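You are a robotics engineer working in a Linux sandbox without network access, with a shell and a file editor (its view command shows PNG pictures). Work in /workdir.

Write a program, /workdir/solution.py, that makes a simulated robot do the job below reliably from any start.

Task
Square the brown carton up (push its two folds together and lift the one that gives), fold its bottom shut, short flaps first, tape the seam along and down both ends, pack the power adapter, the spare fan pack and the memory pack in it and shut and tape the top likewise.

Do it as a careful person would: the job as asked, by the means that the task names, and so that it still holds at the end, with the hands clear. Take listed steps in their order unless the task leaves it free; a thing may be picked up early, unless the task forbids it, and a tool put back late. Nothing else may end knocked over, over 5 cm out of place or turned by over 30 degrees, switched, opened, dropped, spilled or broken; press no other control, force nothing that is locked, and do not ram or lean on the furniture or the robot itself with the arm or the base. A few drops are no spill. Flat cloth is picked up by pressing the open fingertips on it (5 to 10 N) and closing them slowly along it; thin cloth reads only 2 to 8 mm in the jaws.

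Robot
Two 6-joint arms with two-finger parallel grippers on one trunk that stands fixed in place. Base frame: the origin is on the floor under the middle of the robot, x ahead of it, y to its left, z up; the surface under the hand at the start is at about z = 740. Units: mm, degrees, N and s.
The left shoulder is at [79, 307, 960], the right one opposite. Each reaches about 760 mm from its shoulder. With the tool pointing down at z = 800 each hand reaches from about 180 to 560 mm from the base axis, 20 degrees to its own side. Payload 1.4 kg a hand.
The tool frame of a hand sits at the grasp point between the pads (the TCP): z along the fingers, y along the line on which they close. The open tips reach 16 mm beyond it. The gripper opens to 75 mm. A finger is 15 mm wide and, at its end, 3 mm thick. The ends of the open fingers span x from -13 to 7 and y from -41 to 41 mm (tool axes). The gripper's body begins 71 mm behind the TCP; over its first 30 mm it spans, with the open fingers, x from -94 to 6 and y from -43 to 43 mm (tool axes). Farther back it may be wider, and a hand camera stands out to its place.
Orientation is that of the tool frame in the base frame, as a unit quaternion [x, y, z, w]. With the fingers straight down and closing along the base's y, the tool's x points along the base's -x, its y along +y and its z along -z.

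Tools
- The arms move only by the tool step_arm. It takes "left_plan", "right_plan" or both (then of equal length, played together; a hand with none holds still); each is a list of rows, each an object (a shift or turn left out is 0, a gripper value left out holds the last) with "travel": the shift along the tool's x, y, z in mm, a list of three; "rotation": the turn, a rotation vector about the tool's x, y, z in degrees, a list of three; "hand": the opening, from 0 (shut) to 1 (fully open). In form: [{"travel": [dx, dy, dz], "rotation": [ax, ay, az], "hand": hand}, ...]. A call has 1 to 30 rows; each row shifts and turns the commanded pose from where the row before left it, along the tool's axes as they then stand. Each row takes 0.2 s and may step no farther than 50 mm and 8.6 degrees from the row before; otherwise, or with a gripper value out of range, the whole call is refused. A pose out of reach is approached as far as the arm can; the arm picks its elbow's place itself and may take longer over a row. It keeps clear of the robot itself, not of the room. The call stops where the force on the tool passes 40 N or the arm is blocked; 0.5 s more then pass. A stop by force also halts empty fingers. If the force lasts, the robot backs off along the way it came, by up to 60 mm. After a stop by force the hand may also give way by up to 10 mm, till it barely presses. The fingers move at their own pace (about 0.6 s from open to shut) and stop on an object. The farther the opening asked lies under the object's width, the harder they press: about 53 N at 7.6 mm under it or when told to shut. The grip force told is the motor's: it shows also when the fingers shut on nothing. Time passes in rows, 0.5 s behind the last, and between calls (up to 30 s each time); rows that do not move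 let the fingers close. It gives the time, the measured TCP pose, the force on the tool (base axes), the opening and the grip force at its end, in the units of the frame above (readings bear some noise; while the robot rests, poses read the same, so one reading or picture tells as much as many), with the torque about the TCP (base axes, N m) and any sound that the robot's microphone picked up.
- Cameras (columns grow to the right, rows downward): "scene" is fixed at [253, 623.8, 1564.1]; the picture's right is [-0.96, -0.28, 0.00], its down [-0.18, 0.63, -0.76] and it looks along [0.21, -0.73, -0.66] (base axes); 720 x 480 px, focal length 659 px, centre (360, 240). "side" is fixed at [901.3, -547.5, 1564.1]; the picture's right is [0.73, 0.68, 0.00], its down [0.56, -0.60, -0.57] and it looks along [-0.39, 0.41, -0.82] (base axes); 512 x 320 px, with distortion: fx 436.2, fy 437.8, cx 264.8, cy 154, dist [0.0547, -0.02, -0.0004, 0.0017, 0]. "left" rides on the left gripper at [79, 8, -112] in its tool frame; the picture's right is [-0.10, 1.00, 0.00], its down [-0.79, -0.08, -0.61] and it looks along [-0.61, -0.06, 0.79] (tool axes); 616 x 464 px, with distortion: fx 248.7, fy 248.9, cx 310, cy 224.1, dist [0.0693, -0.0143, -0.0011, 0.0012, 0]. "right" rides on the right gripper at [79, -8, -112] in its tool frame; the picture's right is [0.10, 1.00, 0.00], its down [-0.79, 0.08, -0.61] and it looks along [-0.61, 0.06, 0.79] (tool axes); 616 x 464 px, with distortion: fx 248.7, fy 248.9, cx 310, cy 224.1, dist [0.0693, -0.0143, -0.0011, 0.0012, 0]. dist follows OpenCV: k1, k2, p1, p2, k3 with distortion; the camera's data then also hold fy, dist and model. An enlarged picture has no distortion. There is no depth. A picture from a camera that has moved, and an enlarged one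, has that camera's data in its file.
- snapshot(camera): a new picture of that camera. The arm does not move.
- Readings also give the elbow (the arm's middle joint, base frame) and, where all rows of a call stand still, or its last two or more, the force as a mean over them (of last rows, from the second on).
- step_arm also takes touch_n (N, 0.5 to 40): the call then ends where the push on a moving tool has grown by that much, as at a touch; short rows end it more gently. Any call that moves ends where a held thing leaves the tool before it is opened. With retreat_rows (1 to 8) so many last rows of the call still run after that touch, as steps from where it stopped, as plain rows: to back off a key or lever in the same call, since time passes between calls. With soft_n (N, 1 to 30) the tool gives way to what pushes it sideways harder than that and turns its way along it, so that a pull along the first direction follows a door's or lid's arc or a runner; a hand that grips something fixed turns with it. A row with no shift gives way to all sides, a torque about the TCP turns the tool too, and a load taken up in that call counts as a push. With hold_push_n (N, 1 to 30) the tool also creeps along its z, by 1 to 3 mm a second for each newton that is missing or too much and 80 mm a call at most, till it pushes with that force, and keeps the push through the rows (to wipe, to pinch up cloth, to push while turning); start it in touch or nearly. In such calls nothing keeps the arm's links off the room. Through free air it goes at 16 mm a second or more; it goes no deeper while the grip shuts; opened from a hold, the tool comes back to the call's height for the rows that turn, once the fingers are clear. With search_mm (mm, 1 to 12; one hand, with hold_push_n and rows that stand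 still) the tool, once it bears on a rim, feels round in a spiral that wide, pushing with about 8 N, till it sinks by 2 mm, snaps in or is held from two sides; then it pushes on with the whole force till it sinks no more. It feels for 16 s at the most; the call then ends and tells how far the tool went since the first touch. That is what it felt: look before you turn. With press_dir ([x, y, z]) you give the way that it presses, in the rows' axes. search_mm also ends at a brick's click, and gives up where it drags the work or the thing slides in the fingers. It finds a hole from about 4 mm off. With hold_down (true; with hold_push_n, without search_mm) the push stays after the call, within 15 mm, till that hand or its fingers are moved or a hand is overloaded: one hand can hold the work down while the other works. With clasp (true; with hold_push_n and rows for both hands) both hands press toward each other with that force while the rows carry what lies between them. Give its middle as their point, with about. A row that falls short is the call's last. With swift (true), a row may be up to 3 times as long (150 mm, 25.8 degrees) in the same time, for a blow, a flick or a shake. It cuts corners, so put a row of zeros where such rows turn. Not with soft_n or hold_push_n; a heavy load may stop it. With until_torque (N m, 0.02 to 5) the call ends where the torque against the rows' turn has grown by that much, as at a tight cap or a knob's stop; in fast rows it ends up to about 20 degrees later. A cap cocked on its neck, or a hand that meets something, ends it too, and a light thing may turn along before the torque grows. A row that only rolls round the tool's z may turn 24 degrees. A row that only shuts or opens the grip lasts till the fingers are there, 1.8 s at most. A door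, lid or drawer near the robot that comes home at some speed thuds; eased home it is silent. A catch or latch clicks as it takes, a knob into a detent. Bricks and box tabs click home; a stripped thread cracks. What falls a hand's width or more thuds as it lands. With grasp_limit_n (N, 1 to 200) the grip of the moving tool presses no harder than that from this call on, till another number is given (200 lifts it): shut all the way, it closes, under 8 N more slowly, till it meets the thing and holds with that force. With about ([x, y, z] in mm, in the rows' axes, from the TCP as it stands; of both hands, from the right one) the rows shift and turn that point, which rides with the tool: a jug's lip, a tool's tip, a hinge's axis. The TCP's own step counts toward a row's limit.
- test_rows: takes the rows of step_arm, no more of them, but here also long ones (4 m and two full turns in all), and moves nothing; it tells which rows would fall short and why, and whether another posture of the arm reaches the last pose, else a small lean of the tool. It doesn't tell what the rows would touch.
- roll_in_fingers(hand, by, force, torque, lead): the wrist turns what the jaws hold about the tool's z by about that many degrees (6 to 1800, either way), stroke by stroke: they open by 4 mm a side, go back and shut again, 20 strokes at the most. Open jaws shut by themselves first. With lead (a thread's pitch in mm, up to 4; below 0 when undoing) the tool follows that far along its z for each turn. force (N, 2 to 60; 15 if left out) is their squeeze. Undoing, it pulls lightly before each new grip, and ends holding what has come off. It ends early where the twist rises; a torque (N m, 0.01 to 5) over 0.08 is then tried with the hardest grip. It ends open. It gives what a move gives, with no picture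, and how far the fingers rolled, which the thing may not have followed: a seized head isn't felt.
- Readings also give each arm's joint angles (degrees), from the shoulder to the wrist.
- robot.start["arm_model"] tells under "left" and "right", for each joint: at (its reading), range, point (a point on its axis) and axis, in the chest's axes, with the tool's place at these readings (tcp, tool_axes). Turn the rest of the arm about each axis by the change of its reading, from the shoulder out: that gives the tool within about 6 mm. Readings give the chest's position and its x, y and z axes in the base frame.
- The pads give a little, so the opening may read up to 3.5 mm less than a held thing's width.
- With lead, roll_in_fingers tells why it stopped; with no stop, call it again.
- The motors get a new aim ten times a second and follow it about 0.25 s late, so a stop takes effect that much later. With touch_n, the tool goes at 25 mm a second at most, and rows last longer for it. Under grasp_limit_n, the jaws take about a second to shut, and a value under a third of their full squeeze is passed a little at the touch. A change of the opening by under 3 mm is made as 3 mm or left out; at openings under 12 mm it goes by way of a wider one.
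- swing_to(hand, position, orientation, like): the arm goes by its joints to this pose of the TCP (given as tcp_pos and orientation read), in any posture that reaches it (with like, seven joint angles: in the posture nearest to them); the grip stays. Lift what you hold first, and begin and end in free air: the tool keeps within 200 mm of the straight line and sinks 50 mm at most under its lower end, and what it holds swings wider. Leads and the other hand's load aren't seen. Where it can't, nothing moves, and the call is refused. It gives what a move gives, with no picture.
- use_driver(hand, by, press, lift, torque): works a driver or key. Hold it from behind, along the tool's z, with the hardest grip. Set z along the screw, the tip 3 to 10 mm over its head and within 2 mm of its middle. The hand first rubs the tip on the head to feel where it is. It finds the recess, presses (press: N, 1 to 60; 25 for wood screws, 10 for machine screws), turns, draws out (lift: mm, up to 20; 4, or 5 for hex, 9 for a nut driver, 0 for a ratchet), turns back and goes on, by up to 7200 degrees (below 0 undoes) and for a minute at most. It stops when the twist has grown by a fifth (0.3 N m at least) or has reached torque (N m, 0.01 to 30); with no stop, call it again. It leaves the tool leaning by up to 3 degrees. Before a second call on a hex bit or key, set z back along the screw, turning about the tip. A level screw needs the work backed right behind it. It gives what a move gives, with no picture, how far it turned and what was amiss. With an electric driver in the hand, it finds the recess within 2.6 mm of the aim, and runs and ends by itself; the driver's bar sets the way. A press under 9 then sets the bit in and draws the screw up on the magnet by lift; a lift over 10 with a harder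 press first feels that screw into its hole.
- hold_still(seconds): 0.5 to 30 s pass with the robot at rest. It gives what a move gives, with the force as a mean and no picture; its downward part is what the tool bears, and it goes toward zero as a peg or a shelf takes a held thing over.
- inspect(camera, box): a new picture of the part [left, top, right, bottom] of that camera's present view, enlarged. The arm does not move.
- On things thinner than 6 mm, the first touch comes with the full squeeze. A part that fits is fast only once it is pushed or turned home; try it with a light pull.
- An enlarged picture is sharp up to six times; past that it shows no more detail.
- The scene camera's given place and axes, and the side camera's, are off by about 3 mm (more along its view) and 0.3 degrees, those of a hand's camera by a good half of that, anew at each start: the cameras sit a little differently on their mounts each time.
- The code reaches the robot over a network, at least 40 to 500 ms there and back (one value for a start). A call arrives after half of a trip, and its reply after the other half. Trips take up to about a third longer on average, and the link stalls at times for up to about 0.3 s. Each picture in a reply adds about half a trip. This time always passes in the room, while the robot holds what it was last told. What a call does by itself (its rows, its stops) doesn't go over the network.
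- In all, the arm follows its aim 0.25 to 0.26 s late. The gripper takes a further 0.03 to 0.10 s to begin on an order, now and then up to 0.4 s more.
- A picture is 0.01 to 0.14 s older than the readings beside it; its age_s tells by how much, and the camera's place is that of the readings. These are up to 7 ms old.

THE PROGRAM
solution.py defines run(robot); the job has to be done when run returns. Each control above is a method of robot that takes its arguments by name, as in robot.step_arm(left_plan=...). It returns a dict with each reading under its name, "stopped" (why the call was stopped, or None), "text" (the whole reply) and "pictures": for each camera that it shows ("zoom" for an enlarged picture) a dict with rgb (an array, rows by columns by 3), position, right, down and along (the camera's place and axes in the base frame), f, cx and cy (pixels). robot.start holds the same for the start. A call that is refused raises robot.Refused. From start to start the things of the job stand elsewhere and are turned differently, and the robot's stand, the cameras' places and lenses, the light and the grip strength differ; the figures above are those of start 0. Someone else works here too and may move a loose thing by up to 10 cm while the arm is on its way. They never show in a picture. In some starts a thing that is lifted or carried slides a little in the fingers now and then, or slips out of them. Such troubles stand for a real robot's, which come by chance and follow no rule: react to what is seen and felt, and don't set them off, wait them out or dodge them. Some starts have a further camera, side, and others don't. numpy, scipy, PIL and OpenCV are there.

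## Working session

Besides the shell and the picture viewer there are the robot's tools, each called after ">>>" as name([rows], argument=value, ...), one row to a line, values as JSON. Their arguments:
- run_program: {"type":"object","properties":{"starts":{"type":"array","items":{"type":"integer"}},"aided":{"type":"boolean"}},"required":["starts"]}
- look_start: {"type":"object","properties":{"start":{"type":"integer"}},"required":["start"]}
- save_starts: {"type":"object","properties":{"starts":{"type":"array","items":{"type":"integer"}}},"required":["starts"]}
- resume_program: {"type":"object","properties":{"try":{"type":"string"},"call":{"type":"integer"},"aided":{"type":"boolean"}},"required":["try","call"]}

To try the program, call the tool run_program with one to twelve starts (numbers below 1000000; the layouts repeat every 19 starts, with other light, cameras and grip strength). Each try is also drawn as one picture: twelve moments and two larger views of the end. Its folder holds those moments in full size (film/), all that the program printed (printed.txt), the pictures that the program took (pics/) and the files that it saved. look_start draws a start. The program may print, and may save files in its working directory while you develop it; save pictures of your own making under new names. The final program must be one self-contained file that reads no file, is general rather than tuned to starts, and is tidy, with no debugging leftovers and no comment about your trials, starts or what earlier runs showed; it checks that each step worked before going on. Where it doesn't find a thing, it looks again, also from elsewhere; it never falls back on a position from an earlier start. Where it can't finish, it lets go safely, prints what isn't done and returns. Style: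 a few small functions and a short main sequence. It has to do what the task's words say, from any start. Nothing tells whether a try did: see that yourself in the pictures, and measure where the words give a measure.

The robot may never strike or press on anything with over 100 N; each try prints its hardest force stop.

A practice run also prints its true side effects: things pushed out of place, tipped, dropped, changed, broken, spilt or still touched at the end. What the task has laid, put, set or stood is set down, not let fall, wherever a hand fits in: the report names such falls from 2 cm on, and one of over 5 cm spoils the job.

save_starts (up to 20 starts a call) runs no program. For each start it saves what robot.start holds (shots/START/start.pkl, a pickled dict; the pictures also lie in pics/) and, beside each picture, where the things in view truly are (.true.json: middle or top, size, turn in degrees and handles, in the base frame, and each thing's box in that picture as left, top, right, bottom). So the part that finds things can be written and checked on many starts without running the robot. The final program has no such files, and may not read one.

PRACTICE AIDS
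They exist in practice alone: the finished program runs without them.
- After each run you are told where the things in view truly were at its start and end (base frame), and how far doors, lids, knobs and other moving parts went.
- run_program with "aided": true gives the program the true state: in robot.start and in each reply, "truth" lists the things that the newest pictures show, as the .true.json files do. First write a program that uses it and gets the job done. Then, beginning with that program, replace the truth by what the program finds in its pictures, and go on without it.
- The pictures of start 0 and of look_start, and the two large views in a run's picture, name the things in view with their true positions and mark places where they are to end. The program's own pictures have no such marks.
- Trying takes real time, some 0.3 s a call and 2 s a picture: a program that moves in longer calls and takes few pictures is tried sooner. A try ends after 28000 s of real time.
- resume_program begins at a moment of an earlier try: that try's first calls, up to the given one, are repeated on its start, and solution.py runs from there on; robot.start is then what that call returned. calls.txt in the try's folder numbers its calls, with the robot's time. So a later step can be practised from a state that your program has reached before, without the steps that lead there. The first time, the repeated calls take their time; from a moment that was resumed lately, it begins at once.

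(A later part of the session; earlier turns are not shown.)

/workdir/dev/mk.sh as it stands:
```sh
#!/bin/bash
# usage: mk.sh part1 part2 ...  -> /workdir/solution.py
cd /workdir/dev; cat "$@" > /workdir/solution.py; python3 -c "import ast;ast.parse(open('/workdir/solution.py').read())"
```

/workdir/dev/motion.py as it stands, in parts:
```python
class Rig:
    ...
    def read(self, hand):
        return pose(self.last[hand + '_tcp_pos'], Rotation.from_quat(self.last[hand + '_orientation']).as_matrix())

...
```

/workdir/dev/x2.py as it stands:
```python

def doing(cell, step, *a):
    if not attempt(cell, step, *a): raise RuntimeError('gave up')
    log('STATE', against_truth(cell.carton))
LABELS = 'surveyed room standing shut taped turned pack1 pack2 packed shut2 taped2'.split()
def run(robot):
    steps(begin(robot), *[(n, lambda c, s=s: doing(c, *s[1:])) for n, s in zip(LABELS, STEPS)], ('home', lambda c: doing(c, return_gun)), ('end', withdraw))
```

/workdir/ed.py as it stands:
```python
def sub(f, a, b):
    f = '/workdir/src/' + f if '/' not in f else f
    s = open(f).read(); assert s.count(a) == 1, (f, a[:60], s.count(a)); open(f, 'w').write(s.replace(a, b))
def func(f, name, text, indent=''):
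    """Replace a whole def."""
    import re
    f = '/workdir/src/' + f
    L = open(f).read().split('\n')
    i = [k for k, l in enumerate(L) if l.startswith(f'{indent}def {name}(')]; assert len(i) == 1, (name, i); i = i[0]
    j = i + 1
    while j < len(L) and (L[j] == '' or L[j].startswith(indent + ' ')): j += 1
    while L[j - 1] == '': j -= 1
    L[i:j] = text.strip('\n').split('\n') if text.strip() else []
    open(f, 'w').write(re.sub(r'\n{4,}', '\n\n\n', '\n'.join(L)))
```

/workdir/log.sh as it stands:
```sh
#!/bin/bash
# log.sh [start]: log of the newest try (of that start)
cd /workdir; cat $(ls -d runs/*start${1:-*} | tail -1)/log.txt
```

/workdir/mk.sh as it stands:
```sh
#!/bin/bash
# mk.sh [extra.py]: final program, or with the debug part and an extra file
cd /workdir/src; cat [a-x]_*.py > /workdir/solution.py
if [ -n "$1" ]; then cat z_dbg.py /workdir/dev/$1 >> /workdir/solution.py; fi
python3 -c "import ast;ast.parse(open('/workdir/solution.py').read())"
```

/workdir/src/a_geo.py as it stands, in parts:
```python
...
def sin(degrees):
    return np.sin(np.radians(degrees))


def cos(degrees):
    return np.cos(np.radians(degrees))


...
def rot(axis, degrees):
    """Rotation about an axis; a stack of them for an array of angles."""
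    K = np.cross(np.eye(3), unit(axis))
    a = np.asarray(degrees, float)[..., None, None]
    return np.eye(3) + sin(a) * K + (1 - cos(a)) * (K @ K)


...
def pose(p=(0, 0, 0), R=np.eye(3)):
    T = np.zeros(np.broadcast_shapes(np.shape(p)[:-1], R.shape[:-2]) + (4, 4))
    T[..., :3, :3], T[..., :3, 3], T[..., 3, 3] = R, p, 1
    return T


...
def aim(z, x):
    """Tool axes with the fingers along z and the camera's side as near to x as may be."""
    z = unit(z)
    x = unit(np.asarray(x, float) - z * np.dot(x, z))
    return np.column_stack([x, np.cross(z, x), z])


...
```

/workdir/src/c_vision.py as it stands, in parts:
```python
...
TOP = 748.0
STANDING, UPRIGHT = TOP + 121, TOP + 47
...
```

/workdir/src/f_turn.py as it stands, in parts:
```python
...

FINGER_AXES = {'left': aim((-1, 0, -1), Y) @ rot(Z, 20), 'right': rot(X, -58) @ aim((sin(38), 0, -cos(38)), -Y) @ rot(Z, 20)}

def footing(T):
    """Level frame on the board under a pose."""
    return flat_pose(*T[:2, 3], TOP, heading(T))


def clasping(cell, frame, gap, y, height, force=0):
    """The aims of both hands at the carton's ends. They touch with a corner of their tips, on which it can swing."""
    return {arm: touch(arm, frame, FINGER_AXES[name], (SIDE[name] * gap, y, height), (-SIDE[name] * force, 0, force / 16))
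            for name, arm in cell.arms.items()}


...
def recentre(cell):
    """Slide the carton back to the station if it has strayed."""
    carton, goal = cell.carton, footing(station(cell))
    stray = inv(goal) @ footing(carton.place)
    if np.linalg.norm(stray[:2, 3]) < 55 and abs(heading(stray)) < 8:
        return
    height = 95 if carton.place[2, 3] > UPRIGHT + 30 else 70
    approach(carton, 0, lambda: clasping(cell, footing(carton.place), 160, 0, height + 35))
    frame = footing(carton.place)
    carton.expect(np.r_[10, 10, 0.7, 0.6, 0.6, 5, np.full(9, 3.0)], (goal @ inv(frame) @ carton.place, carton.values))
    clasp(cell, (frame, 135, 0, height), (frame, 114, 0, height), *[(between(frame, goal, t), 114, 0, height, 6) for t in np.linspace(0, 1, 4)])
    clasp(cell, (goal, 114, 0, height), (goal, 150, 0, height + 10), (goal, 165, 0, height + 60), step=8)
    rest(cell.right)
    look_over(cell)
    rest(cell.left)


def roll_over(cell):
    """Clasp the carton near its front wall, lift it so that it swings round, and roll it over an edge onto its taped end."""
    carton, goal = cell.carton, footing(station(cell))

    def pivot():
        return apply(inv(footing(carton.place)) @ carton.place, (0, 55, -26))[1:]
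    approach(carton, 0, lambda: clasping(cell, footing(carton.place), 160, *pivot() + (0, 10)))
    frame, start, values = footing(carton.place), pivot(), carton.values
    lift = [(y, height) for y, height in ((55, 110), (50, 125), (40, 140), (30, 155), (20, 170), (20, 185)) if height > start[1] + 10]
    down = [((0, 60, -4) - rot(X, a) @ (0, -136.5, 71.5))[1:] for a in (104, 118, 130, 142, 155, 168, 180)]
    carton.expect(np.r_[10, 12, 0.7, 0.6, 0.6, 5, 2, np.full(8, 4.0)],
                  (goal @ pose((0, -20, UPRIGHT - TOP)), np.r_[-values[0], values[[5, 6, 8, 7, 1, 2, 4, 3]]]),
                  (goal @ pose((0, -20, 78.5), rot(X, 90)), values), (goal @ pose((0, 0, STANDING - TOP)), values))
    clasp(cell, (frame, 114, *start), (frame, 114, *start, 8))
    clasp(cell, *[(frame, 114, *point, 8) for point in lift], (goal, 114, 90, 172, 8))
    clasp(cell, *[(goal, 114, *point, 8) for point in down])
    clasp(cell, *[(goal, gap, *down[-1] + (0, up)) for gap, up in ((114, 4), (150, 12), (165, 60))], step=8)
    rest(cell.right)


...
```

```bash
cd /workdir && python3 - <<'E'
exec(open('ed.py').read())
sub('f_turn.py', "FINGER_AXES = {'left': aim((-1, 0, -1), Y) @ rot(Z, 20), 'right': rot(X, -58) @ aim((sin(38), 0, -cos(38)), -Y) @ rot(Z, 20)}",
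 "FINGER_AXES = {'left': aim((-1, 0, -1), Y) @ rot(Z, 15), 'right': rot(X, -55) @ aim((sin(34), 0, -cos(34)), Y) @ rot(Z, 160)}")
sub('f_turn.py', "((0, 60, -4) - rot(X, a)", "((0, 90, -4) - rot(X, a)")
sub('f_turn.py', "(goal, 114, 90, 172, 8))", "(goal, 114, 116, 172, 8))")
sub('f_turn.py', "(goal @ pose((0, -20, UPRIGHT - TOP))", "(goal @ pose((0, 10, UPRIGHT - TOP))")
sub('f_turn.py', "(goal @ pose((0, -20, 78.5), rot(X, 90)), values)", "(goal @ pose((0, 10, 78.5), rot(X, 90)), values)")
sub('f_turn.py', "clasping(cell, footing(carton.place), 160, *pivot() + (0, 10))", "clasping(cell, footing(carton.place), 150, *pivot() + (0, 10))")
sub('f_turn.py', "((114, 4), (150, 12), (165, 60))", "((114, 4), (140, 12), (150, 60))")
sub('f_turn.py', "footing(carton.place), 160, 0, height + 35", "footing(carton.place), 150, 0, height + 35")
sub('f_turn.py', "(goal, 150, 0, height + 10), (goal, 165, 0, height + 60)", "(goal, 140, 0, height + 10), (goal, 150, 0, height + 60)")
E
./mk.sh x2.py; time OMP_NUM_THREADS=1 python3 dev/t14.py; nproc
```

```text
0 OK 3135 stand_upL[30,-36,99]
1 OK 3025 stand_upL[17,-36,99] lay_tapeR[19,-8,99]
2 OK 3052 push_foldL[32,0,0] stand_upL[12,-36,99] lay_tapeR[19,-8,99]
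3 OK 3092 push_foldL[45,0,0] stand_upL[15,-36,99]
4 OK 3079 push_foldL[46,0,0] stand_upL[17,-36,99] lay_tapeR[19,-8,99]
5 OK 3068 push_foldL[46,0,0] stand_upL[18,-36,99]
6 OK 3187 stand_upL[37,-36,99] lay_tapeR[16,-24,99]
7 OK 2975 stand_upL[13,-61,99] lay_tapeR[19,-8,99]
8 OK 3275 stand_upL[37,-36,99] lay_tapeR[16,-24,99]
9 OK 3101 stand_upL[29,-36,99] fold_shorR[12,64,-23] crease_leR[12,49,-24] fold_longR[13,51,-19]
10 OK 3123 stand_upL[29,-36,99] lay_tapeR[19,-8,99]
11 OK 3118 stand_upL[14,-56,99] lay_tapeR[19,-8,99]
12 OK 3020 stand_upL[25,-36,99] lay_tapeR[19,-8,99]
13 OK 2964 stand_upL[18,-36,99]
14 OK 3051 stand_upL[24,-36,99] crease_leR[11,49,-20]
15 OK 3015 push_foldL[47,0,0] stand_upL[21,-36,99] lay_tapeR[19,-8,99]
16 OK 3084 stand_upL[22,-36,99] fold_shorR[11,66,-22] crease_leR[11,49,-22] fold_longR[13,51,-19]
17 OK 3031 stand_upL[24,-36,99] lay_tapeR[19,-8,99]
18 OK 3019 stand_upL[17,-36,99] lay_tapeR[19,-8,99]
2
real	1m43.630s
user	3m15.410s
sys	0m1.157s
```

```bash
cd /workdir && cat dev/src_bak_072/*turn*.py 2>/dev/null || grep -n -A32 "def turn_over" dev/src_bak_072/*.py | cut -d- -f3- | head -60; cat dev/fake.py
```

```text
dev/src_bak_072/i_tape.py:111:def turn_over(cell):
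    """Clasp the carton between two finger tips near its front wall, lift it so that it swings round, and lay it on its taped end."""
    left, right, carton = cell.left, cell.right, cell.carton
    axes = {left: aim((-1, 0, -1), Y), right: rot(X, -58) @ aim((sin(38), 0, -cos(38)), -Y)}

    def tips(frame, gap, y, height, force=0):
        return {arm: touch(arm, frame, R, (SIDE[arm.name] * gap, y, height - 121), (-SIDE[arm.name] * force, 0, force / 16)) for arm, R in axes.items()}

    def both(*stages, step=6):
        poses = [tips(frame, *stage) for stage in stages]
        cell.move({arm: [stage[arm] for stage in poses] for arm in axes}, step=step)
    approach(carton, 0, lambda: tips(carton.place, 160, 55, 105))
    frame = carton.place
    edge = 70 + np.clip((inv(frame) @ station(cell))[1, 3] - 10, -60, 30)
    both((114, 55, 95), (114, 55, 95, 8))
    both(*[(114, y, height, 8) for y, height in ((55, 110), (50, 125), (40, 140), (30, 155), (20, 170), (20, 185), (edge + 25, 172))])
    down = [((0, edge, -4) - rot(X, a) @ (0, -136.5, 71.5))[1:] for a in (108, 118, 130, 142, 155, 168, 180)]
    both(*[(114, y, height, 8) for y, height in down])
    y, height = down[-1]
    both((114, y, height + 4), (150, y, height + 12), (165, y, height + 60), step=8)
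    values = np.r_[-carton.values[0], carton.values[[5, 6, 8, 7, 1, 2, 4, 3]]]
    carton.expect(np.r_[10, 12, 0.7, 0.6, 0.6, 5, 2, np.full(4, 6.0), np.full(4, 0.5)], (frame @ pose((0, edge - 84, UPRIGHT - STANDING)), values))
    rest(right)
    look_over(cell)
"""Ideal robot and ideal looks for reach and clearance checks."""
exec(open('/workdir/dev/lib.py').read())
class Ideal:
    Refused=RuntimeError
    def __init__(s,start):
        s.start=start; s.T={h:pose(start[h+'_tcp_pos'],Rotation.from_quat(start[h+'_orientation']).as_matrix()) for h in SIDE}; s.w={h:75 for h in SIDE}; s.rows=s.calls=s.pics=0; s.cell=None
    def reply(s):
        r=dict(stopped=None,text='heard: rip, rip, rip, snap',pictures=s.start['pictures'],time=0)
        for h in SIDE:
            T=s.T[h]
            if s.cell and s.cell.arms[h].held is not None:
                a=s.cell.arms[h]; q=joints_for(h,T); T=link_frames(h,q+a.sag(q))[-1]
            r.update({h+'_tcp_pos':T[:3,3].tolist(),h+'_orientation':Rotation.from_matrix(T[:3,:3]).as_quat(),h+'_gripper_width':s.w[h],h+'_wrist_force':[0,0,0],h+'_torque':[0,0,0]})
        return r
    def step_arm(s,left_plan=None,right_plan=None,**k):
        s.calls+=1; s.rows+=len(left_plan or right_plan)
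        for h,p in (('left',left_plan),('right',right_plan)):
            for r in p or []:
                assert np.linalg.norm(r['travel'])<=50 and np.linalg.norm(r['rotation'])<=8.6,r
                s.T[h]=s.T[h]@pose(r['travel'],from_rotvec(r['rotation']))
                if 'hand' in r: s.w[h]=r['hand']*75
        return s.reply()
    def snapshot(s,camera): s.pics+=1; return s.reply()
    def hold_still(s,seconds): return s.reply()
def ideal_cell(s):
    st=load(f'/workdir/shots/{s}/start.pkl'); r=Ideal(st); c=Cell(r); r.cell=c; T=things(s)
    b=np.array(T['grey work board']['centre'],float); t=T.get('brown carton',{'centre':b+(-30,75,0),'yaw':-90})
    true={c.board:flat_pose(b[0],b[1],TOP,0),c.gun:flat_pose(b[0]-4,b[1]-308,777,6),
          c.carton:flat_pose(*t['centre'][:2],TOP,t['yaw']+90)@pose((0,0,3.5),LYING)@pose((-75,-2.6,0))}
    for p in c.packs:
        t=T[{'fan pack':'spare fan pack'}.get(p.name,p.name)]; true[p]=lying_at(p,*t['centre'][:2],t['yaw']+90)
    def see(view,thing,near=None,reach=0):
        thing.guesses=[]
        if thing in true: thing.place=true.pop(thing)
        c.belief.reset(thing,np.full(6+len(thing.values),0.5)); return 1.0
    c.see=see; c.prepared=lambda e,p:None
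    return c
```

>>> run_program(starts=[2,3,9,8], aided=true)

```text
start 2: the program ran to its end; ended at 1169 s after 441 calls; force stops 0; side effects: none; picture: runs/074_start2/film.png
truly, at the start (base frame, mm): brown carton middle [330.0, -55.0, 750.0], turned -90.0 degrees; power adapter middle [452.0, 132.0, 763.0], turned -87.0 degrees; brown carton inside top [290.0, -55.0, 826.0], turned -90.0 degrees; spare fan pack middle [217.0, 118.0, 761.0], turned -120.0 degrees; memory pack middle [444.0, 279.0, 758.0], turned 72.0 degrees; brown carton back wall middle [330.0, -205.0, 759.0], turned to 178.0 degrees (shut 90.0, open 0.0); grey work board middle [360.0, -130.0, 744.0], turned -90.0 degrees; brown carton left wall middle [330.0, -20.0, 756.0], turned to 2.0 degrees (shut 90.0, open 0.0); brown carton front bottom flap middle [246.0, -55.0, 750.0], turned to 0.0 degrees (shut 90.0, open 0.0); brown carton back bottom flap middle [246.0, -205.0, 759.0], turned to 0.0 degrees (shut 90.0, open 0.0); brown carton left bottom flap middle [250.0, -20.0, 756.0], turned to 0.0 degrees (shut 90.0, open 0.0); brown carton front top flap middle [414.0, -55.0, 750.0], turned to 0.0 degrees (shut 90.0, open 0.0); brown carton back top flap middle [414.0, -205.0, 759.0], turned to 0.0 degrees (shut 90.0, open 0.0); brown carton right wall middle [330.0, -240.0, 752.0], turned to 2.0 degrees (shut 90.0, open 0.0); brown carton left top flap middle [410.0, -20.0, 756.0], turned to 0.0 degrees (shut 90.0, open 0.0); brown carton right bottom flap middle [250.0, -240.0, 752.0], turned to -0.0 degrees (shut 90.0, open 0.0)
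truly, at the end (base frame, mm): brown carton middle [358.0, 38.0, 796.0], turned 20.0 degrees; power adapter middle [460.0, 154.0, 763.0], turned -132.0 degrees; brown carton inside top [385.0, -34.0, 756.0], turned 20.0 degrees; spare fan pack middle [313.0, 177.0, 761.0], turned -180.0 degrees; memory pack middle [445.0, 279.0, 758.0], turned 72.0 degrees; red tape gun middle [377.0, -447.0, 777.0], turned 65.0 degrees; brown carton back top flap middle [412.0, -105.0, 880.0], turned to 1.2 degrees (shut 90.0, open 0.0); brown carton left top flap middle [292.0, -69.0, 874.0], turned to 19.1 degrees (shut 90.0, open 0.0); grey work board middle [361.0, -130.0, 744.0], turned -90.0 degrees; brown carton back wall middle [412.0, -106.0, 796.0], turned to 90.3 degrees (shut 90.0, open 0.0); brown carton front top flap middle [358.0, 39.0, 879.0], turned to -1.3 degrees (shut 90.0, open 0.0); brown carton left wall middle [280.0, -73.0, 796.0], turned to 89.7 degrees (shut 90.0, open 0.0); brown carton left bottom flap middle [316.0, -60.0, 754.0], turned to 89.7 degrees (shut 90.0, open 0.0); brown carton back bottom flap middle [399.0, -70.0, 750.0], turned to 89.7 degrees (shut 90.0, open 0.0)
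truly, parts that move: brown carton back wall turns from 90 (shut) to 0 (open) degrees: 178 at the start, 45 to 178 on the way, 90.3 at the end; brown carton left wall turns from 90 (shut) to 0 (open) degrees: 2 at the start, 2 to 135 on the way, 89.7 at the end; brown carton front bottom flap turns from 90 (shut) to 0 (open) degrees: 0 at the start, -2.2 to 90.7 on the way, 89.7 at the end; brown carton back bottom flap turns from 90 (shut) to 0 (open) degrees: 0 at the start, -12.5 to 90.3 on the way, 89.7 at the end; brown carton left bottom flap turns from 90 (shut) to 0 (open) degrees: 0 at the start, 0 to 172 on the way, 89.7 at the end; brown carton front top flap turns from 90 (shut) to 0 (open) degrees: 0 at the start, -1.3 to 2.7 on the way, -1.3 at the end; brown carton back top flap turns from 90 (shut) to 0 (open) degrees: 0 at the start, -3 to 3.3 on the way, 1.2 at the end; brown carton right wall turns from 90 (shut) to 0 (open) degrees: 2 at the start, 2 to 135 on the way, 89.7 at the end
Trouble: the carton does not turn over.
Trouble: the carton does not turn over.
Trouble: a move was stopped: out of reach.
Trouble: a move was stopped: out of reach.
Trouble: a move was stopped: out of reach.
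Trouble: a move was stopped: out of reach.
Trouble: a move was stopped: out of reach.

start 3: the program ran to its end; ended at 3895 s after 1466 calls; force stops 0; side effects: none; picture: runs/074_start3/film.png
truly, at the start (base frame, mm): brown carton middle [475.0, -74.0, 750.0], turned -90.0 degrees; power adapter middle [617.0, 122.0, 763.0], turned -73.0 degrees; brown carton inside top [436.0, -74.0, 826.0], turned -90.0 degrees; spare fan pack middle [390.0, 85.0, 761.0], turned 96.0 degrees; memory pack middle [596.0, 264.0, 758.0], turned 158.0 degrees; brown carton left bottom flap middle [395.0, -40.0, 756.0], turned to 0.0 degrees (shut 90.0, open 0.0); brown carton front bottom flap middle [392.0, -75.0, 750.0], turned to 0.0 degrees (shut 90.0, open 0.0); brown carton back bottom flap middle [393.0, -225.0, 759.0], turned to 0.0 degrees (shut 90.0, open 0.0); brown carton left wall middle [475.0, -39.0, 756.0], turned to 2.0 degrees (shut 90.0, open 0.0); brown carton back wall middle [477.0, -224.0, 759.0], turned to 178.0 degrees (shut 90.0, open 0.0); grey work board middle [506.0, -149.0, 744.0], turned -90.0 degrees; brown carton left top flap middle [555.0, -38.0, 756.0], turned to 0.0 degrees (shut 90.0, open 0.0); brown carton front top flap middle [559.0, -73.0, 750.0], turned to 0.0 degrees (shut 90.0, open 0.0); brown carton back top flap middle [560.0, -223.0, 759.0], turned to 0.0 degrees (shut 90.0, open 0.0)
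truly, at the end (base frame, mm): brown carton middle [516.0, -77.0, 795.0], turned -48.0 degrees; power adapter middle [458.0, -180.0, 770.0], turned -133.0 degrees; brown carton inside top [459.0, -128.0, 756.0], turned -48.0 degrees; spare fan pack middle [519.0, -150.0, 768.0], turned 42.0 degrees; memory pack middle [514.0, -150.0, 791.0], turned 45.0 degrees; brown carton back top flap middle [400.0, -177.0, 879.0], turned to -0.2 degrees (shut 90.0, open 0.0); brown carton back wall middle [400.0, -177.0, 795.0], turned to 89.1 degrees (shut 90.0, open 0.0); brown carton right top flap middle [516.0, -191.0, 866.0], turned to 41.9 degrees (shut 90.0, open 0.0); red tape gun middle [529.0, -468.0, 777.0], turned 54.0 degrees; brown carton right wall middle [533.0, -210.0, 795.0], turned to 90.9 degrees (shut 90.0, open 0.0); brown carton back bottom flap middle [429.0, -152.0, 750.0], turned to 90.0 degrees (shut 90.0, open 0.0); brown carton left top flap middle [385.0, -45.0, 875.0], turned to 2.1 degrees (shut 90.0, open 0.0); brown carton right bottom flap middle [508.0, -181.0, 753.0], turned to 89.7 degrees (shut 90.0, open 0.0); brown carton front top flap middle [517.0, -76.0, 879.0], turned to -0.8 degrees (shut 90.0, open 0.0); grey work board middle [510.0, -153.0, 744.0], turned -90.0 degrees; brown carton left wall middle [384.0, -44.0, 795.0], turned to 90.9 degrees (shut 90.0, open 0.0)
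truly, parts that move: brown carton left bottom flap turns from 90 (shut) to 0 (open) degrees: 0 at the start, 0 to 172 on the way, 89.7 at the end; brown carton front bottom flap turns from 90 (shut) to 0 (open) degrees: 0 at the start, 0 to 90.4 on the way, 90 at the end; brown carton back bottom flap turns from 90 (shut) to 0 (open) degrees: 0 at the start, -16.5 to 90.3 on the way, 90 at the end; brown carton left wall turns from 90 (shut) to 0 (open) degrees: 2 at the start, 2 to 135 on the way, 90.9 at the end; brown carton back wall turns from 90 (shut) to 0 (open) degrees: 178 at the start, 45 to 178 on the way, 89.1 at the end; brown carton left top flap turns from 90 (shut) to 0 (open) degrees: 0 at the start, -15.6 to 15.2 on the way, 2.1 at the end; brown carton front top flap turns from 90 (shut) to 0 (open) degrees: 0 at the start, -1.5 to 5.2 on the way, -0.8 at the end; brown carton back top flap turns from 90 (shut) to 0 (open) degrees: 0 at the start, -0.2 to 3.2 on the way, -0.2 at the end
Trouble: the tape does not hold.
Trouble: the tape does not hold.
Trouble: the tape does not hold.
Trouble: the tape does not hold.
Trouble: the tape does not hold.

start 9: the program ran to its end; ended at 654 s after 298 calls; force stops 0; side effects: none; picture: runs/074_start9/film.png
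truly, at the start (base frame, mm): brown carton middle [526.0, -183.0, 750.0], turned -90.0 degrees; power adapter middle [690.0, -16.0, 763.0], turned -9.0 degrees; brown carton inside top [486.0, -183.0, 826.0], turned -90.0 degrees; spare fan pack middle [429.0, -16.0, 761.0], turned -115.0 degrees; memory pack middle [677.0, 125.0, 758.0], turned -95.0 degrees; brown carton left bottom flap middle [446.0, -148.0, 756.0], turned to 0.0 degrees (shut 90.0, open 0.0); brown carton front bottom flap middle [442.0, -183.0, 750.0], turned to 0.0 degrees (shut 90.0, open 0.0); brown carton back bottom flap middle [443.0, -333.0, 759.0], turned to 0.0 degrees (shut 90.0, open 0.0); brown carton left wall middle [526.0, -148.0, 756.0], turned to 2.0 degrees (shut 90.0, open 0.0); brown carton right bottom flap middle [447.0, -368.0, 752.0], turned to -0.0 degrees (shut 90.0, open 0.0); brown carton back wall middle [526.0, -333.0, 759.0], turned to 178.0 degrees (shut 90.0, open 0.0); grey work board middle [556.0, -258.0, 744.0], turned -90.0 degrees; brown carton right wall middle [526.0, -368.0, 752.0], turned to 2.0 degrees (shut 90.0, open 0.0); brown carton left top flap middle [606.0, -148.0, 756.0], turned to 0.0 degrees (shut 90.0, open 0.0); brown carton front top flap middle [610.0, -183.0, 750.0], turned to 0.0 degrees (shut 90.0, open 0.0); brown carton back top flap middle [610.0, -333.0, 759.0], turned to 0.0 degrees (shut 90.0, open 0.0)
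truly, at the end (base frame, mm): brown carton middle [550.0, -31.0, 795.0], turned -50.0 degrees; power adapter middle [690.0, -16.0, 763.0], turned -9.0 degrees; brown carton inside top [491.0, -80.0, 756.0], turned -50.0 degrees; spare fan pack middle [506.0, 124.0, 761.0], turned -115.0 degrees; memory pack middle [678.0, 125.0, 758.0], turned -95.0 degrees; brown carton back top flap middle [436.0, -133.0, 879.0], turned to 0.8 degrees (shut 90.0, open 0.0); brown carton back wall middle [436.0, -133.0, 795.0], turned to 92.2 degrees (shut 90.0, open 0.0); red tape gun middle [526.0, -574.0, 777.0], turned 31.0 degrees; brown carton right top flap middle [565.0, -168.0, 875.0], turned to -0.0 degrees (shut 90.0, open 0.0); grey work board middle [556.0, -258.0, 744.0], turned -90.0 degrees; brown carton right wall middle [564.0, -168.0, 795.0], turned to 87.8 degrees (shut 90.0, open 0.0); brown carton back bottom flap middle [465.0, -109.0, 750.0], turned to 90.2 degrees (shut 90.0, open 0.0); brown carton left top flap middle [421.0, 4.0, 875.0], turned to 0.0 degrees (shut 90.0, open 0.0); brown carton right bottom flap middle [539.0, -139.0, 754.0], turned to 89.9 degrees (shut 90.0, open 0.0)
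truly, parts that move: brown carton left bottom flap turns from 90 (shut) to 0 (open) degrees: 0 at the start, 0 to 172 on the way, 95 at the end; brown carton front bottom flap turns from 90 (shut) to 0 (open) degrees: 0 at the start, -3.1 to 90.5 on the way, 90.2 at the end; brown carton back bottom flap turns from 90 (shut) to 0 (open) degrees: 0 at the start, -12.9 to 90.3 on the way, 90.2 at the end; brown carton left wall turns from 90 (shut) to 0 (open) degrees: 2 at the start, 2 to 135 on the way, 87.8 at the end; brown carton right bottom flap turns from 90 (shut) to 0 (open) degrees: -0 at the start, -0 to 97.6 on the way, 89.9 at the end; brown carton back wall turns from 90 (shut) to 0 (open) degrees: 178 at the start, 45 to 178 on the way, 92.2 at the end; brown carton right wall turns from 90 (shut) to 0 (open) degrees: 2 at the start, 2 to 135 on the way, 87.8 at the end; brown carton left top flap turns from 90 (shut) to 0 (open) degrees: 0 at the start, 0 to 0 on the way, 0 at the end
Trouble: the power adapter lies where it cannot be gripped.
Trouble: the power adapter lies where it cannot be gripped.
Trouble: the power adapter lies where it cannot be gripped.
Trouble: the power adapter lies where it cannot be gripped.
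Trouble: the power adapter lies where it cannot be gripped.

start 8: the program ran to its end; ended at 785 s after 322 calls; force stops 0; side effects: none; picture: runs/074_start8/film.png
truly, at the start (base frame, mm): power adapter middle [502.0, -68.0, 763.0], turned -87.0 degrees; brown carton inside top [340.0, -255.0, 826.0], turned -90.0 degrees; spare fan pack middle [357.0, -94.0, 761.0], turned 87.0 degrees; memory pack middle [350.0, 10.0, 758.0], turned 171.0 degrees; brown carton front bottom flap middle [296.0, -255.0, 750.0], turned to 0.0 degrees (shut 90.0, open 0.0); brown carton left bottom flap middle [300.0, -220.0, 756.0], turned to 0.0 degrees (shut 90.0, open 0.0); brown carton back bottom flap middle [296.0, -405.0, 759.0], turned to 0.0 degrees (shut 90.0, open 0.0); brown carton left wall middle [380.0, -220.0, 756.0], turned to 2.0 degrees (shut 90.0, open 0.0); brown carton right bottom flap middle [300.0, -440.0, 752.0], turned to -0.0 degrees (shut 90.0, open 0.0); brown carton back wall middle [380.0, -405.0, 759.0], turned to 178.0 degrees (shut 90.0, open 0.0); grey work board middle [410.0, -330.0, 744.0], turned -90.0 degrees; brown carton right wall middle [380.0, -440.0, 752.0], turned to 2.0 degrees (shut 90.0, open 0.0); brown carton left top flap middle [460.0, -220.0, 756.0], turned to 0.0 degrees (shut 90.0, open 0.0); brown carton front top flap middle [464.0, -255.0, 750.0], turned to 0.0 degrees (shut 90.0, open 0.0); brown carton back top flap middle [464.0, -405.0, 759.0], turned to 0.0 degrees (shut 90.0, open 0.0); brown carton right top flap middle [460.0, -440.0, 752.0], turned to -0.0 degrees (shut 90.0, open 0.0)
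truly, at the end (base frame, mm): brown carton middle [328.0, -220.0, 869.0], turned -47.0 degrees; power adapter middle [503.0, -44.0, 763.0], turned -117.0 degrees; brown carton inside top [384.0, -168.0, 909.0], turned -47.0 degrees; spare fan pack middle [463.0, 53.0, 761.0], turned 87.0 degrees; memory pack middle [314.0, 30.0, 758.0], turned 171.0 degrees; brown carton front bottom flap middle [351.0, -199.0, 938.0], turned to 53.2 degrees (shut 90.0, open 0.0); brown carton right bottom flap middle [435.0, -222.0, 913.0], turned to 87.2 degrees (shut 90.0, open 0.0); brown carton right wall middle [461.0, -250.0, 869.0], turned to 89.8 degrees (shut 90.0, open 0.0); brown carton front top flap middle [329.0, -219.0, 786.0], turned to 1.2 degrees (shut 90.0, open 0.0); grey work board middle [410.0, -330.0, 744.0], turned -90.0 degrees; brown carton back bottom flap middle [419.0, -136.0, 939.0], turned to 52.0 degrees (shut 90.0, open 0.0); brown carton left bottom flap middle [335.0, -113.0, 910.0], turned to 92.5 degrees (shut 90.0, open 0.0); brown carton right top flap middle [460.0, -249.0, 790.0], turned to 1.9 degrees (shut 90.0, open 0.0); brown carton left wall middle [309.0, -85.0, 869.0], turned to 89.8 degrees (shut 90.0, open 0.0); brown carton back wall middle [441.0, -116.0, 869.0], turned to 90.2 degrees (shut 90.0, open 0.0); brown carton left top flap middle [309.0, -85.0, 790.0], turned to 0.0 degrees (shut 90.0, open 0.0)
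truly, parts that move: brown carton front bottom flap turns from 90 (shut) to 0 (open) degrees: 0 at the start, -4 to 90.5 on the way, 53.2 at the end; brown carton left bottom flap turns from 90 (shut) to 0 (open) degrees: 0 at the start, 0 to 171.1 on the way, 92.5 at the end; brown carton back bottom flap turns from 90 (shut) to 0 (open) degrees: 0 at the start, -11.6 to 90.3 on the way, 52 at the end; brown carton left wall turns from 90 (shut) to 0 (open) degrees: 2 at the start, 2 to 135 on the way, 89.8 at the end; brown carton right bottom flap turns from 90 (shut) to 0 (open) degrees: -0 at the start, -0 to 100.6 on the way, 87.2 at the end; brown carton back wall turns from 90 (shut) to 0 (open) degrees: 178 at the start, 45 to 178 on the way, 90.2 at the end; brown carton right wall turns from 90 (shut) to 0 (open) degrees: 2 at the start, 2 to 135 on the way, 89.8 at the end; brown carton left top flap turns from 90 (shut) to 0 (open) degrees: 0 at the start, 0 to 0 on the way, 0 at the end
Trouble: the tape gun slipped out of the right hand.
Trouble: the tape gun is not found.
Trouble: the tape gun is not found.
Trouble: the tape gun is not found.
Trouble: the tape gun is not found.
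```

```bash
cd /workdir && for s in 2 9 8; do echo "== $s"; ./log.sh $s | grep -E "TROUBLE|MOVED|HOLD|TAPE|INSIDE|STATE|CHECKPOINT" | cut -c1-170; done
```

```text
== 2
STATE err 1,2,2,0 T 88,0,0,0,0 E 88,0,0,0,0
CHECKPOINT surveyed 30 t 59.8
STATE err 1,2,2,0 T 88,0,0,0,? E 88,0,0,0,0
CHECKPOINT room 62 t 119.3
MOVED brown carton 331,-29,750 -> 326,-29,783 in go call 82 84
HOLD carton -2,-2,-11 -2,-1,-1
STATE err 3,-1,0,0 T 12,0,0,1,-2 E 12,-1,0,1,-1
CHECKPOINT standing 101 t 220.1
STATE err 2,1,0,0 T 0,95,87,52,50 E 0,90,85,53,50
CHECKPOINT shut 152 t 336.0
HOLD tape gun 2,0,-3 1,-2,0
TAPE right 55,69,72,35,32,26
TAPE left 61,55,53,51,49,47
STATE err 1,-2,0,0 T 0,95,90,90,90 E 0,90,90,89,90
CHECKPOINT taped 233 t 540.6
TROUBLE the carton does not turn over < turn_over doing steps <module> _run_code
MOVED brown carton 479,-56,795 -> 463,-89,858 in go call 297 301
MOVED brown carton 463,-89,858 -> 535,-149,822 in go call 301 302
MOVED brown carton 535,-149,822 -> 526,-161,795 in go call 302 306
MOVED brown carton 526,-161,795 -> 546,-183,795 in go call 309 313
TROUBLE the carton does not turn over < turn_over doing steps <module> _run_code
STATE err 0,1,-1,0 T 0,19,1,1,-1 E 0,16,0,2,-2
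CHECKPOINT turned 407 t 1060.5
TROUBLE a move was stopped: out of reach < go approach recentre pack_in doing
TROUBLE a move was stopped: out of reach < go approach recentre pack_in doing
TROUBLE a move was stopped: out of reach < go approach recentre pack_in doing
TROUBLE a move was stopped: out of reach < go approach recentre pack_in doing
TROUBLE a move was stopped: out of reach < go approach recentre pack_in doing
== 9
STATE err 2,-1,2,0 T 88,0,0,0,0 E 88,0,0,0,0
CHECKPOINT surveyed 31 t 56.6
STATE err 3,-1,2,0 T 88,0,0,0,0 E 88,0,0,0,0
CHECKPOINT room 47 t 84.5
HOLD carton -1,-1,-1 -2,-1,0
STATE err 5,-3,-1,0 T 6,0,0,0,-2 E 6,0,1,0,-1
CHECKPOINT standing 86 t 172.9
STATE err 3,0,-1,0 T 2,98,89,53,49 E 2,90,85,54,49
CHECKPOINT shut 149 t 293.9
HOLD tape gun 2,1,-2 1,-3,0
TAPE right 19,25,61,66,64,61
TAPE left 70,63,56,45,42,39
STATE err 2,-5,0,-1 T 2,98,90,90,90 E 2,90,90,86,89
CHECKPOINT taped 231 t 480.4
STATE err 2,-1,0,0 T -2,0,0,1,1 E -2,0,0,1,1
CHECKPOINT turned 247 t 525.4
TROUBLE the power adapter lies where it cannot be gripped < best_hold approach take stow pack_in
TROUBLE the power adapter lies where it cannot be gripped < best_hold approach take stow pack_in
TROUBLE the power adapter lies where it cannot be gripped < best_hold approach take stow pack_in
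TROUBLE the power adapter lies where it cannot be gripped < best_hold approach take stow pack_in
TROUBLE the power adapter lies where it cannot be gripped < best_hold approach take stow pack_in
== 8
STATE err 0,-1,2,0 T 88,0,0,0,0 E 87,1,0,0,0
CHECKPOINT surveyed 33 t 72.0
STATE err 1,-1,2,0 T 88,0,0,0,0 E 87,1,0,0,0
CHECKPOINT room 84 t 170.6
HOLD carton 0,0,-1 -2,-1,0
STATE err 2,-3,-1,0 T 5,0,0,0,-1 E 5,0,0,0,-1
CHECKPOINT standing 123 t 264.5
STATE err 1,0,-1,0 T 0,92,87,53,48 E 0,90,85,54,49
CHECKPOINT shut 173 t 379.8
HOLD tape gun 3,-1,-3 1,0,0
TROUBLE the tape gun slipped out of the right hand < lose_hold roll lay_tape tape
TROUBLE the tape gun is not found < find take_gun tape doing steps
TROUBLE the tape gun is not found < find take_gun tape doing steps
TROUBLE the tape gun is not found < find take_gun tape doing steps
TROUBLE the tape gun is not found < find take_gun tape doing steps
```

```bash
cd /workdir && ./log.sh 3 | grep -E "TROUBLE|MOVED|HOLD|TAPE|INSIDE|STATE|CHECKPOINT" | cut -c1-170 | head -40
```

```text
STATE err 0,2,2,0 T 88,0,?,0,0 E 88,1,0,0,0
CHECKPOINT surveyed 31 t 71.8
STATE err 1,2,2,0 T 88,0,?,0,0 E 88,1,0,0,0
CHECKPOINT room 63 t 133.3
HOLD carton 0,-1,-3 -4,-5,1
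STATE err 4,0,-1,0 T 6,0,0,0,-4 E 6,0,1,0,-3
CHECKPOINT standing 99 t 226.3
STATE err 0,1,0,0 T 0,91,87,53,49 E 1,90,85,54,49
CHECKPOINT shut 149 t 347.5
HOLD tape gun 2,0,-2 1,-3,0
TAPE right 15,22,62,73,67,64
TAPE left 53,46,39,44,38,39
STATE err 1,-2,0,0 T 0,91,90,90,90 E 0,90,90,88,89
CHECKPOINT taped 230 t 561.5
STATE err 2,2,0,0 T 0,0,0,1,1 E 0,0,0,0,2
CHECKPOINT turned 246 t 611.9
MOVED power adapter 453,-148,840 -> 451,-148,770 in stay call 266 267
INSIDE power adapter 0.39
STATE err 1,1,74,-1 T 0,0,0,1,1 E 0,90,90,89,90
CHECKPOINT pack1 270 t 669.3
MOVED spare fan pack 511,-118,849 -> 513,-119,768 in stay call 286 287
INSIDE fan pack 0.32
STATE err 1,-1,74,0 T 0,0,0,1,1 E 0,90,90,89,90
CHECKPOINT pack2 290 t 716.0
MOVED memory pack 504,-122,864 -> 508,-118,791 in stay call 307 308
INSIDE memory pack 0.39
STATE err 1,-1,74,0 T 0,0,0,1,1 E 0,90,90,89,90
CHECKPOINT packed 311 t 769.8
STATE err 1,-1,74,0 T 0,0,0,1,1 E 0,90,90,89,90
CHECKPOINT shut2 312 t 776.9
TAPE right 22,11,5,7,5,4
TAPE right 25,17,9,4,4,7
TAPE right 23,13,5,1,6,5
HOLD tape gun 0,0,-2 1,-2,-1
TAPE right 47,31,8,2,1,5
TAPE right 55,52,137,5,3,2
TAPE right 37,37,8,1,2,4
HOLD tape gun -1,1,-5 0,-2,0
TAPE right 41,32,14,10,5,1
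TAPE right 62,62,147,39,6,4
```

```bash
cd /workdir && ./log.sh 3 | sed -n '/CHECKPOINT turned/,/CHECKPOINT pack1/p' | cut -c1-150; ./log.sh 3 | sed -n '/CHECKPOINT taped/,/CHECKPOINT turned/p' | cut -c1-150 | tail -12
```

```text
CHECKPOINT turned 246 t 611.9
see77 left power adapter 0.95/84 d1.4 err 2,3,0 -0.1
see78 scene power adapter 0.97/31 d3.9 err 2,2,0 -0.2
see79 left power adapter 0.81/85 d1.2 err 4,3,-1 0.3
[252] l 62,-283,3 F-3,-2,0 w71 | 454,-94,795 y131 t0 0,0,?,1,1
[253] l 64,-283,-38 F-1,0,1 w71 | 454,-94,795 y131 t0 0,0,?,1,1
[254] l 64,-283,-39 F2,1,1 w46 | 454,-94,795 y131 t0 0,0,?,1,1
[255] l 66,-281,-37 F-1,-1,-3 w46 | 454,-94,795 y131 t0 0,0,?,1,1
[256] l 69,-279,0 F2,0,-3 w46 | 454,-94,795 y131 t0 0,0,?,1,1
see80 scene carton 1.00/138 d2.2 err 2,1,0,0 T 0,0,0,1,1 E 0,0,0,0,2
see81 left carton 0.75/92 d3.7 err 4,-1,74,0 T 0,0,0,1,1 E 0,90,90,90,89
see82 scene carton 0.98/137 d2.4 err 1,1,74,0 T 0,0,0,1,1 E 0,90,90,90,90
see83 left carton 0.98/127 d2.0 err 1,0,74,0 T 0,0,0,1,1 E 0,90,90,90,89
[264] l -66,38,77 F-1,0,-2 w46 | 454,-94,795 y131 t0 0,0,0,1,1
[265] l -68,38,43 F0,0,-1 w46 | 454,-94,795 y131 t0 0,0,0,1,1
[266] l -67,37,37 F-1,0,-2 w46 | 454,-94,795 y131 t0 0,0,0,1,1
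MOVED power adapter 453,-148,840 -> 451,-148,770 in stay call 266 267
[267] l -69,37,38 F0,0,0 w58 | 454,-94,795 y131 t0 0,0,0,1,1
[268] l 26,22,221 F-3,-1,2 w58 | 454,-94,795 y131 t0 0,0,0,1,1
see84 left carton 0.95/159 d1.4 err 1,1,74,-1 T 0,0,0,1,1 E 0,90,90,89,90
INSIDE power adapter 0.39
STATE err 1,1,74,-1 T 0,0,0,1,1 E 0,90,90,89,90
CHECKPOINT pack1 270 t 669.3
CHECKPOINT taped 230 t 561.5
see72 left carton 0.97/130 d2.0 err 0,-1,0,0 T 0,91,90,90,90 E 0,90,90,88,89
see73 scene carton 0.94/149 d2.0 err 1,1,0,0 T 0,91,90,90,90 E 0,90,90,88,89
see74 left carton NO
see75 right carton 0.99/150 d1.4 err 1,0,0,0 T 0,91,90,90,90 E 0,90,90,88,89
[238] l 115,51,-23 F10,-1,0 r -114,56,-29 F-10,0,-1 | 444,-106,870 y133 t0 0,91,90,90,90
[240] l 114,44,-23 F9,-1,1 r -115,51,-24 F-11,0,0 | 360,-177,869 y131 t14 0,90,90,90,90
[242] l 115,-20,6 F7,0,1 r -113,-35,8 F-6,-1,1 | 452,-95,808 y128 t10 0,0,0,?,1
[243] l 152,-15,78 F0,0,-2 r -146,-30,76 F0,0,0 | 454,-94,795 y131 t0 0,0,0,1,1
see76 left carton 0.90/145 d2.2 err 2,2,0,0 T 0,0,0,1,1 E 0,0,0,0,2
STATE err 2,2,0,0 T 0,0,0,1,1 E 0,0,0,0,2
CHECKPOINT turned 246 t 611.9
```

```bash
cd /workdir && ./log.sh 2 | sed -n '/CHECKPOINT taped/,/TROUBLE/p' | cut -c1-150 | head -60
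```

```text
CHECKPOINT taped 233 t 540.6
see74 left carton 0.86/116 d2.3 err 2,-1,0,0 T 0,95,90,90,90 E 0,90,90,89,90
see75 scene carton 0.94/44 d4.4 err 1,2,0,0 T 0,95,90,90,90 E 0,90,90,89,90
see76 left carton NO
see77 right carton 0.92/146 d1.6 err 0,2,1,0 T 0,95,90,90,90 E 0,90,90,89,90
[241] l 115,49,-16 F10,0,-1 r -115,55,-24 F-7,1,1 | 416,-144,870 y135 t0 0,95,90,90,90
[243] l 115,46,-18 F8,0,1 r -115,49,-20 F-8,0,-1 | 328,-193,877 y132 t5 0,93,90,90,90
[245] l 116,20,-5 F13,5,-1 r -114,16,-3 F-10,3,-3 | 439,-108,826 y137 t0 0,93,90,90,90
[246] l 158,55,10 F0,-3,0 r -141,47,-5 F1,0,0 | 437,-105,826 y136 t0 0,93,90,90,90
see78 left carton 0.86/124 d2.8 err 3,2,0,0 T 0,93,90,90,90 E 0,90,90,89,90
see79 scene carton 1.00/63 d4.8 err 2,1,0,0 T 0,93,90,90,90 E 0,90,90,89,90
see80 left carton NO
see81 right carton 0.92/123 d1.4 err 1,0,1,0 T 0,93,90,90,90 E 0,90,90,89,90
[255] l 116,65,-19 F9,1,1 r -114,53,-27 F-8,-1,-1 | 438,-107,827 y136 t1 0,93,90,90,90
[257] l 115,64,-20 F10,0,1 r -115,53,-28 F-9,-1,0 | 329,-196,863 y134 t7 0,93,90,90,90
[259] l 117,10,15 F10,3,-2 r -113,12,8 F-10,4,-2 | 429,-121,838 y139 t25 0,93,90,90,90
[260] l 155,55,68 F0,-1,0 r -142,46,43 F1,-2,0 | 401,-143,826 y138 t0 0,92,90,90,90
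see82 left carton 1.00/131 d3.1 err 3,1,0,0 T 0,92,90,90,90 E 0,90,90,91,89
see83 scene carton 0.99/77 d4.5 err 2,0,0,0 T 0,92,90,90,90 E 0,90,90,91,89
see84 left carton NO
see85 right carton 0.91/126 d1.4 err 1,0,1,0 T 0,92,90,90,90 E 0,90,90,91,89
[269] l 115,64,-24 F10,0,-1 r -114,54,-27 F-7,0,0 | 402,-145,827 y138 t1 0,92,90,90,90
[270] l 115,63,-24 F9,0,1 r -115,56,-28 F-11,0,1 | 330,-196,863 y133 t9 0,92,90,90,90
[272] l 117,14,12 F12,4,-3 r -114,13,8 F-7,5,-2 | 430,-120,839 y139 t26 0,92,90,90,90
[273] l 160,55,69 F-1,-1,0 r -140,46,44 F1,0,1 | 402,-145,826 y138 t0 0,92,90,90,90
see86 left carton 1.00/128 d3.1 err 2,2,0,0 T 0,92,90,90,90 E 0,90,90,91,89
see87 scene carton 0.99/87 d4.4 err 1,0,0,0 T 0,92,90,90,90 E 0,90,90,91,89
see88 left carton NO
see89 right carton 0.89/87 d1.4 err 0,0,0,0 T 0,92,90,90,90 E 0,90,90,91,89
[282] l 115,66,-24 F9,-1,2 r -115,57,-25 F-9,0,-1 | 402,-145,827 y138 t0 0,92,90,90,90
[283] l 115,65,-25 F8,0,1 r -115,59,-25 F-12,-1,2 | 329,-196,863 y133 t8 0,92,90,90,90
[285] l 117,-19,-6 F8,0,1 r -113,-25,-7 F-8,0,1 | 420,-120,825 y134 t23 0,1,0,?,1
[286] l 153,-19,86 F0,1,-1 r -147,-11,76 F0,0,0 | 425,-110,795 y135 t0 0,1,0,1,1
TROUBLE the carton does not turn over < turn_over doing steps <module> _run_code
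```

```bash
cd /workdir && ./log.sh 8 | sed -n '/CHECKPOINT shut/,/not found/p' | cut -c1-170 | head -50; grep -n "" runs/074_start8/calls.txt | sed -n '186,194p' | cut -c1-260; ls runs/074_start8 | tr '\n' ' ' | cut -c1-200
```

```text
CHECKPOINT shut 173 t 379.8
see69 right tape gun 0.83/180 d0.9 err 2,-4,0 0.0
see70 scene tape gun NO
see71 right tape gun 0.99/194 d0.7 err 2,-4,1 -0.0
[181] r -351,357,-66 F0,-1,0 w55 | 384,-166,869 y133 t0 0,?,?,?,?
[182] r -353,358,-103 F-2,0,0 w55 | 384,-166,869 y133 t0 0,?,?,?,?
[183] r -351,356,-103 F1,-1,1 w22 | 384,-166,869 y133 t0 0,?,?,?,?
[184] r -495,223,-73 F-4,0,-5 w22 | 384,-166,869 y133 t0 0,?,?,?,?
[185] r -494,224,-28 F-2,0,-4 w22 | 
see72 scene carton 0.97/84 d3.6 err 1,0,-1,0 T 0,92,87,53,48 E 0,90,85,54,49
see73 left carton 0.85/209 d1.8 err 1,-1,-1,0 T 0,92,87,53,48 E 0,90,85,54,49
see74 right carton NO
see75 right tape gun 0.92/131 d5.1 err 2,-1,1 -3.6
HOLD tape gun 3,-1,-3 1,0,0
[193] l 70,1,69 F3,-1,3 w72 | 384,-166,869 y133 t0 0,92,88,64,62
[194] l 70,1,56 F0,0,6 w41 | 384,-166,869 y133 t0 0,92,89,81,80
[195] l 70,2,45 F5,-1,15 w41 | 385,-166,869 y133 t0 0,92,90,90,90
[196] r -157,-2,-16 F-4,0,-3 w22 | 385,-167,869 y133 t0 0,92,90,90,90
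[197] r -144,-2,-15 F-2,-2,-3 w22 | 385,-167,869 y133 t0 0,92,90,90,90
[198] r -124,0,-15 F-2,0,-5 w22 | 385,-167,869 y133 t0 0,92,90,90,90
      [199] heard: rip
[199] r -123,2,15 F-3,1,-7 w22 | 385,-167,869 y133 t0 0,92,90,90,90
      [200] heard: rip
[200] r -123,1,40 F-4,0,-6 w22 | 385,-167,869 y133 t0 0,92,90,90,90
[201] r -129,-3,53 F4,1,-6 w22 | 385,-168,869 y133 t0 0,92,90,90,90
      [202] heard: snap / stopped in row 4 (right hand): the held thing left the tool; the commanded pose is now the measured one
TROUBLE the tape gun slipped out of the right hand < lose_hold roll lay_tape tape
[202] r -170,-15,282 F-3,-1,1 | 385,-168,869 y133 t0 0,92,90,90,90
PRINT Trouble: the tape gun slipped out of the right hand.
[203] l 80,-1,125 F-2,-1,0 w42 | 385,-168,869 y133 t0 0,92,87,53,52
[204] r -170,9,347 F2,0,-2 | 385,-168,869 y133 t0 0,92,87,53,52
see76 left carton 0.92/181 d2.7 err 0,-3,-1,0 T 0,92,87,53,52 E 0,90,85,53,50
see77 right tape gun NO
see78 right tape gun NO
see79 scene tape gun NO
see80 right tape gun NO
see81 right tape gun NO
see82 scene tape gun NO
see83 right tape gun NO
see84 right tape gun NO
see85 scene tape gun NO
see86 right tape gun NO
see87 right tape gun NO
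see88 scene tape gun NO
TROUBLE the tape gun is not found < find take_gun tape doing steps
186:186 415.0 s step_arm
187:187 421.9 s step_arm
188:188 426.9 s step_arm
189:189 427.2 s snapshot
190:190 427.7 s snapshot
191:191 428.3 s snapshot
192:192 428.9 s snapshot
193:193 432.3 s step_arm
194:194 434.5 s step_arm
calls.txt cp_room.pkl cp_shut.pkl cp_standing.pkl cp_surveyed.pkl film film.png log.txt pics printed.txt s001.jpg s001.pkl s002.jpg s002.pkl s003.jpg s003.pkl s004.jpg s004.pkl s005.jpg s005.pkl s006.
```

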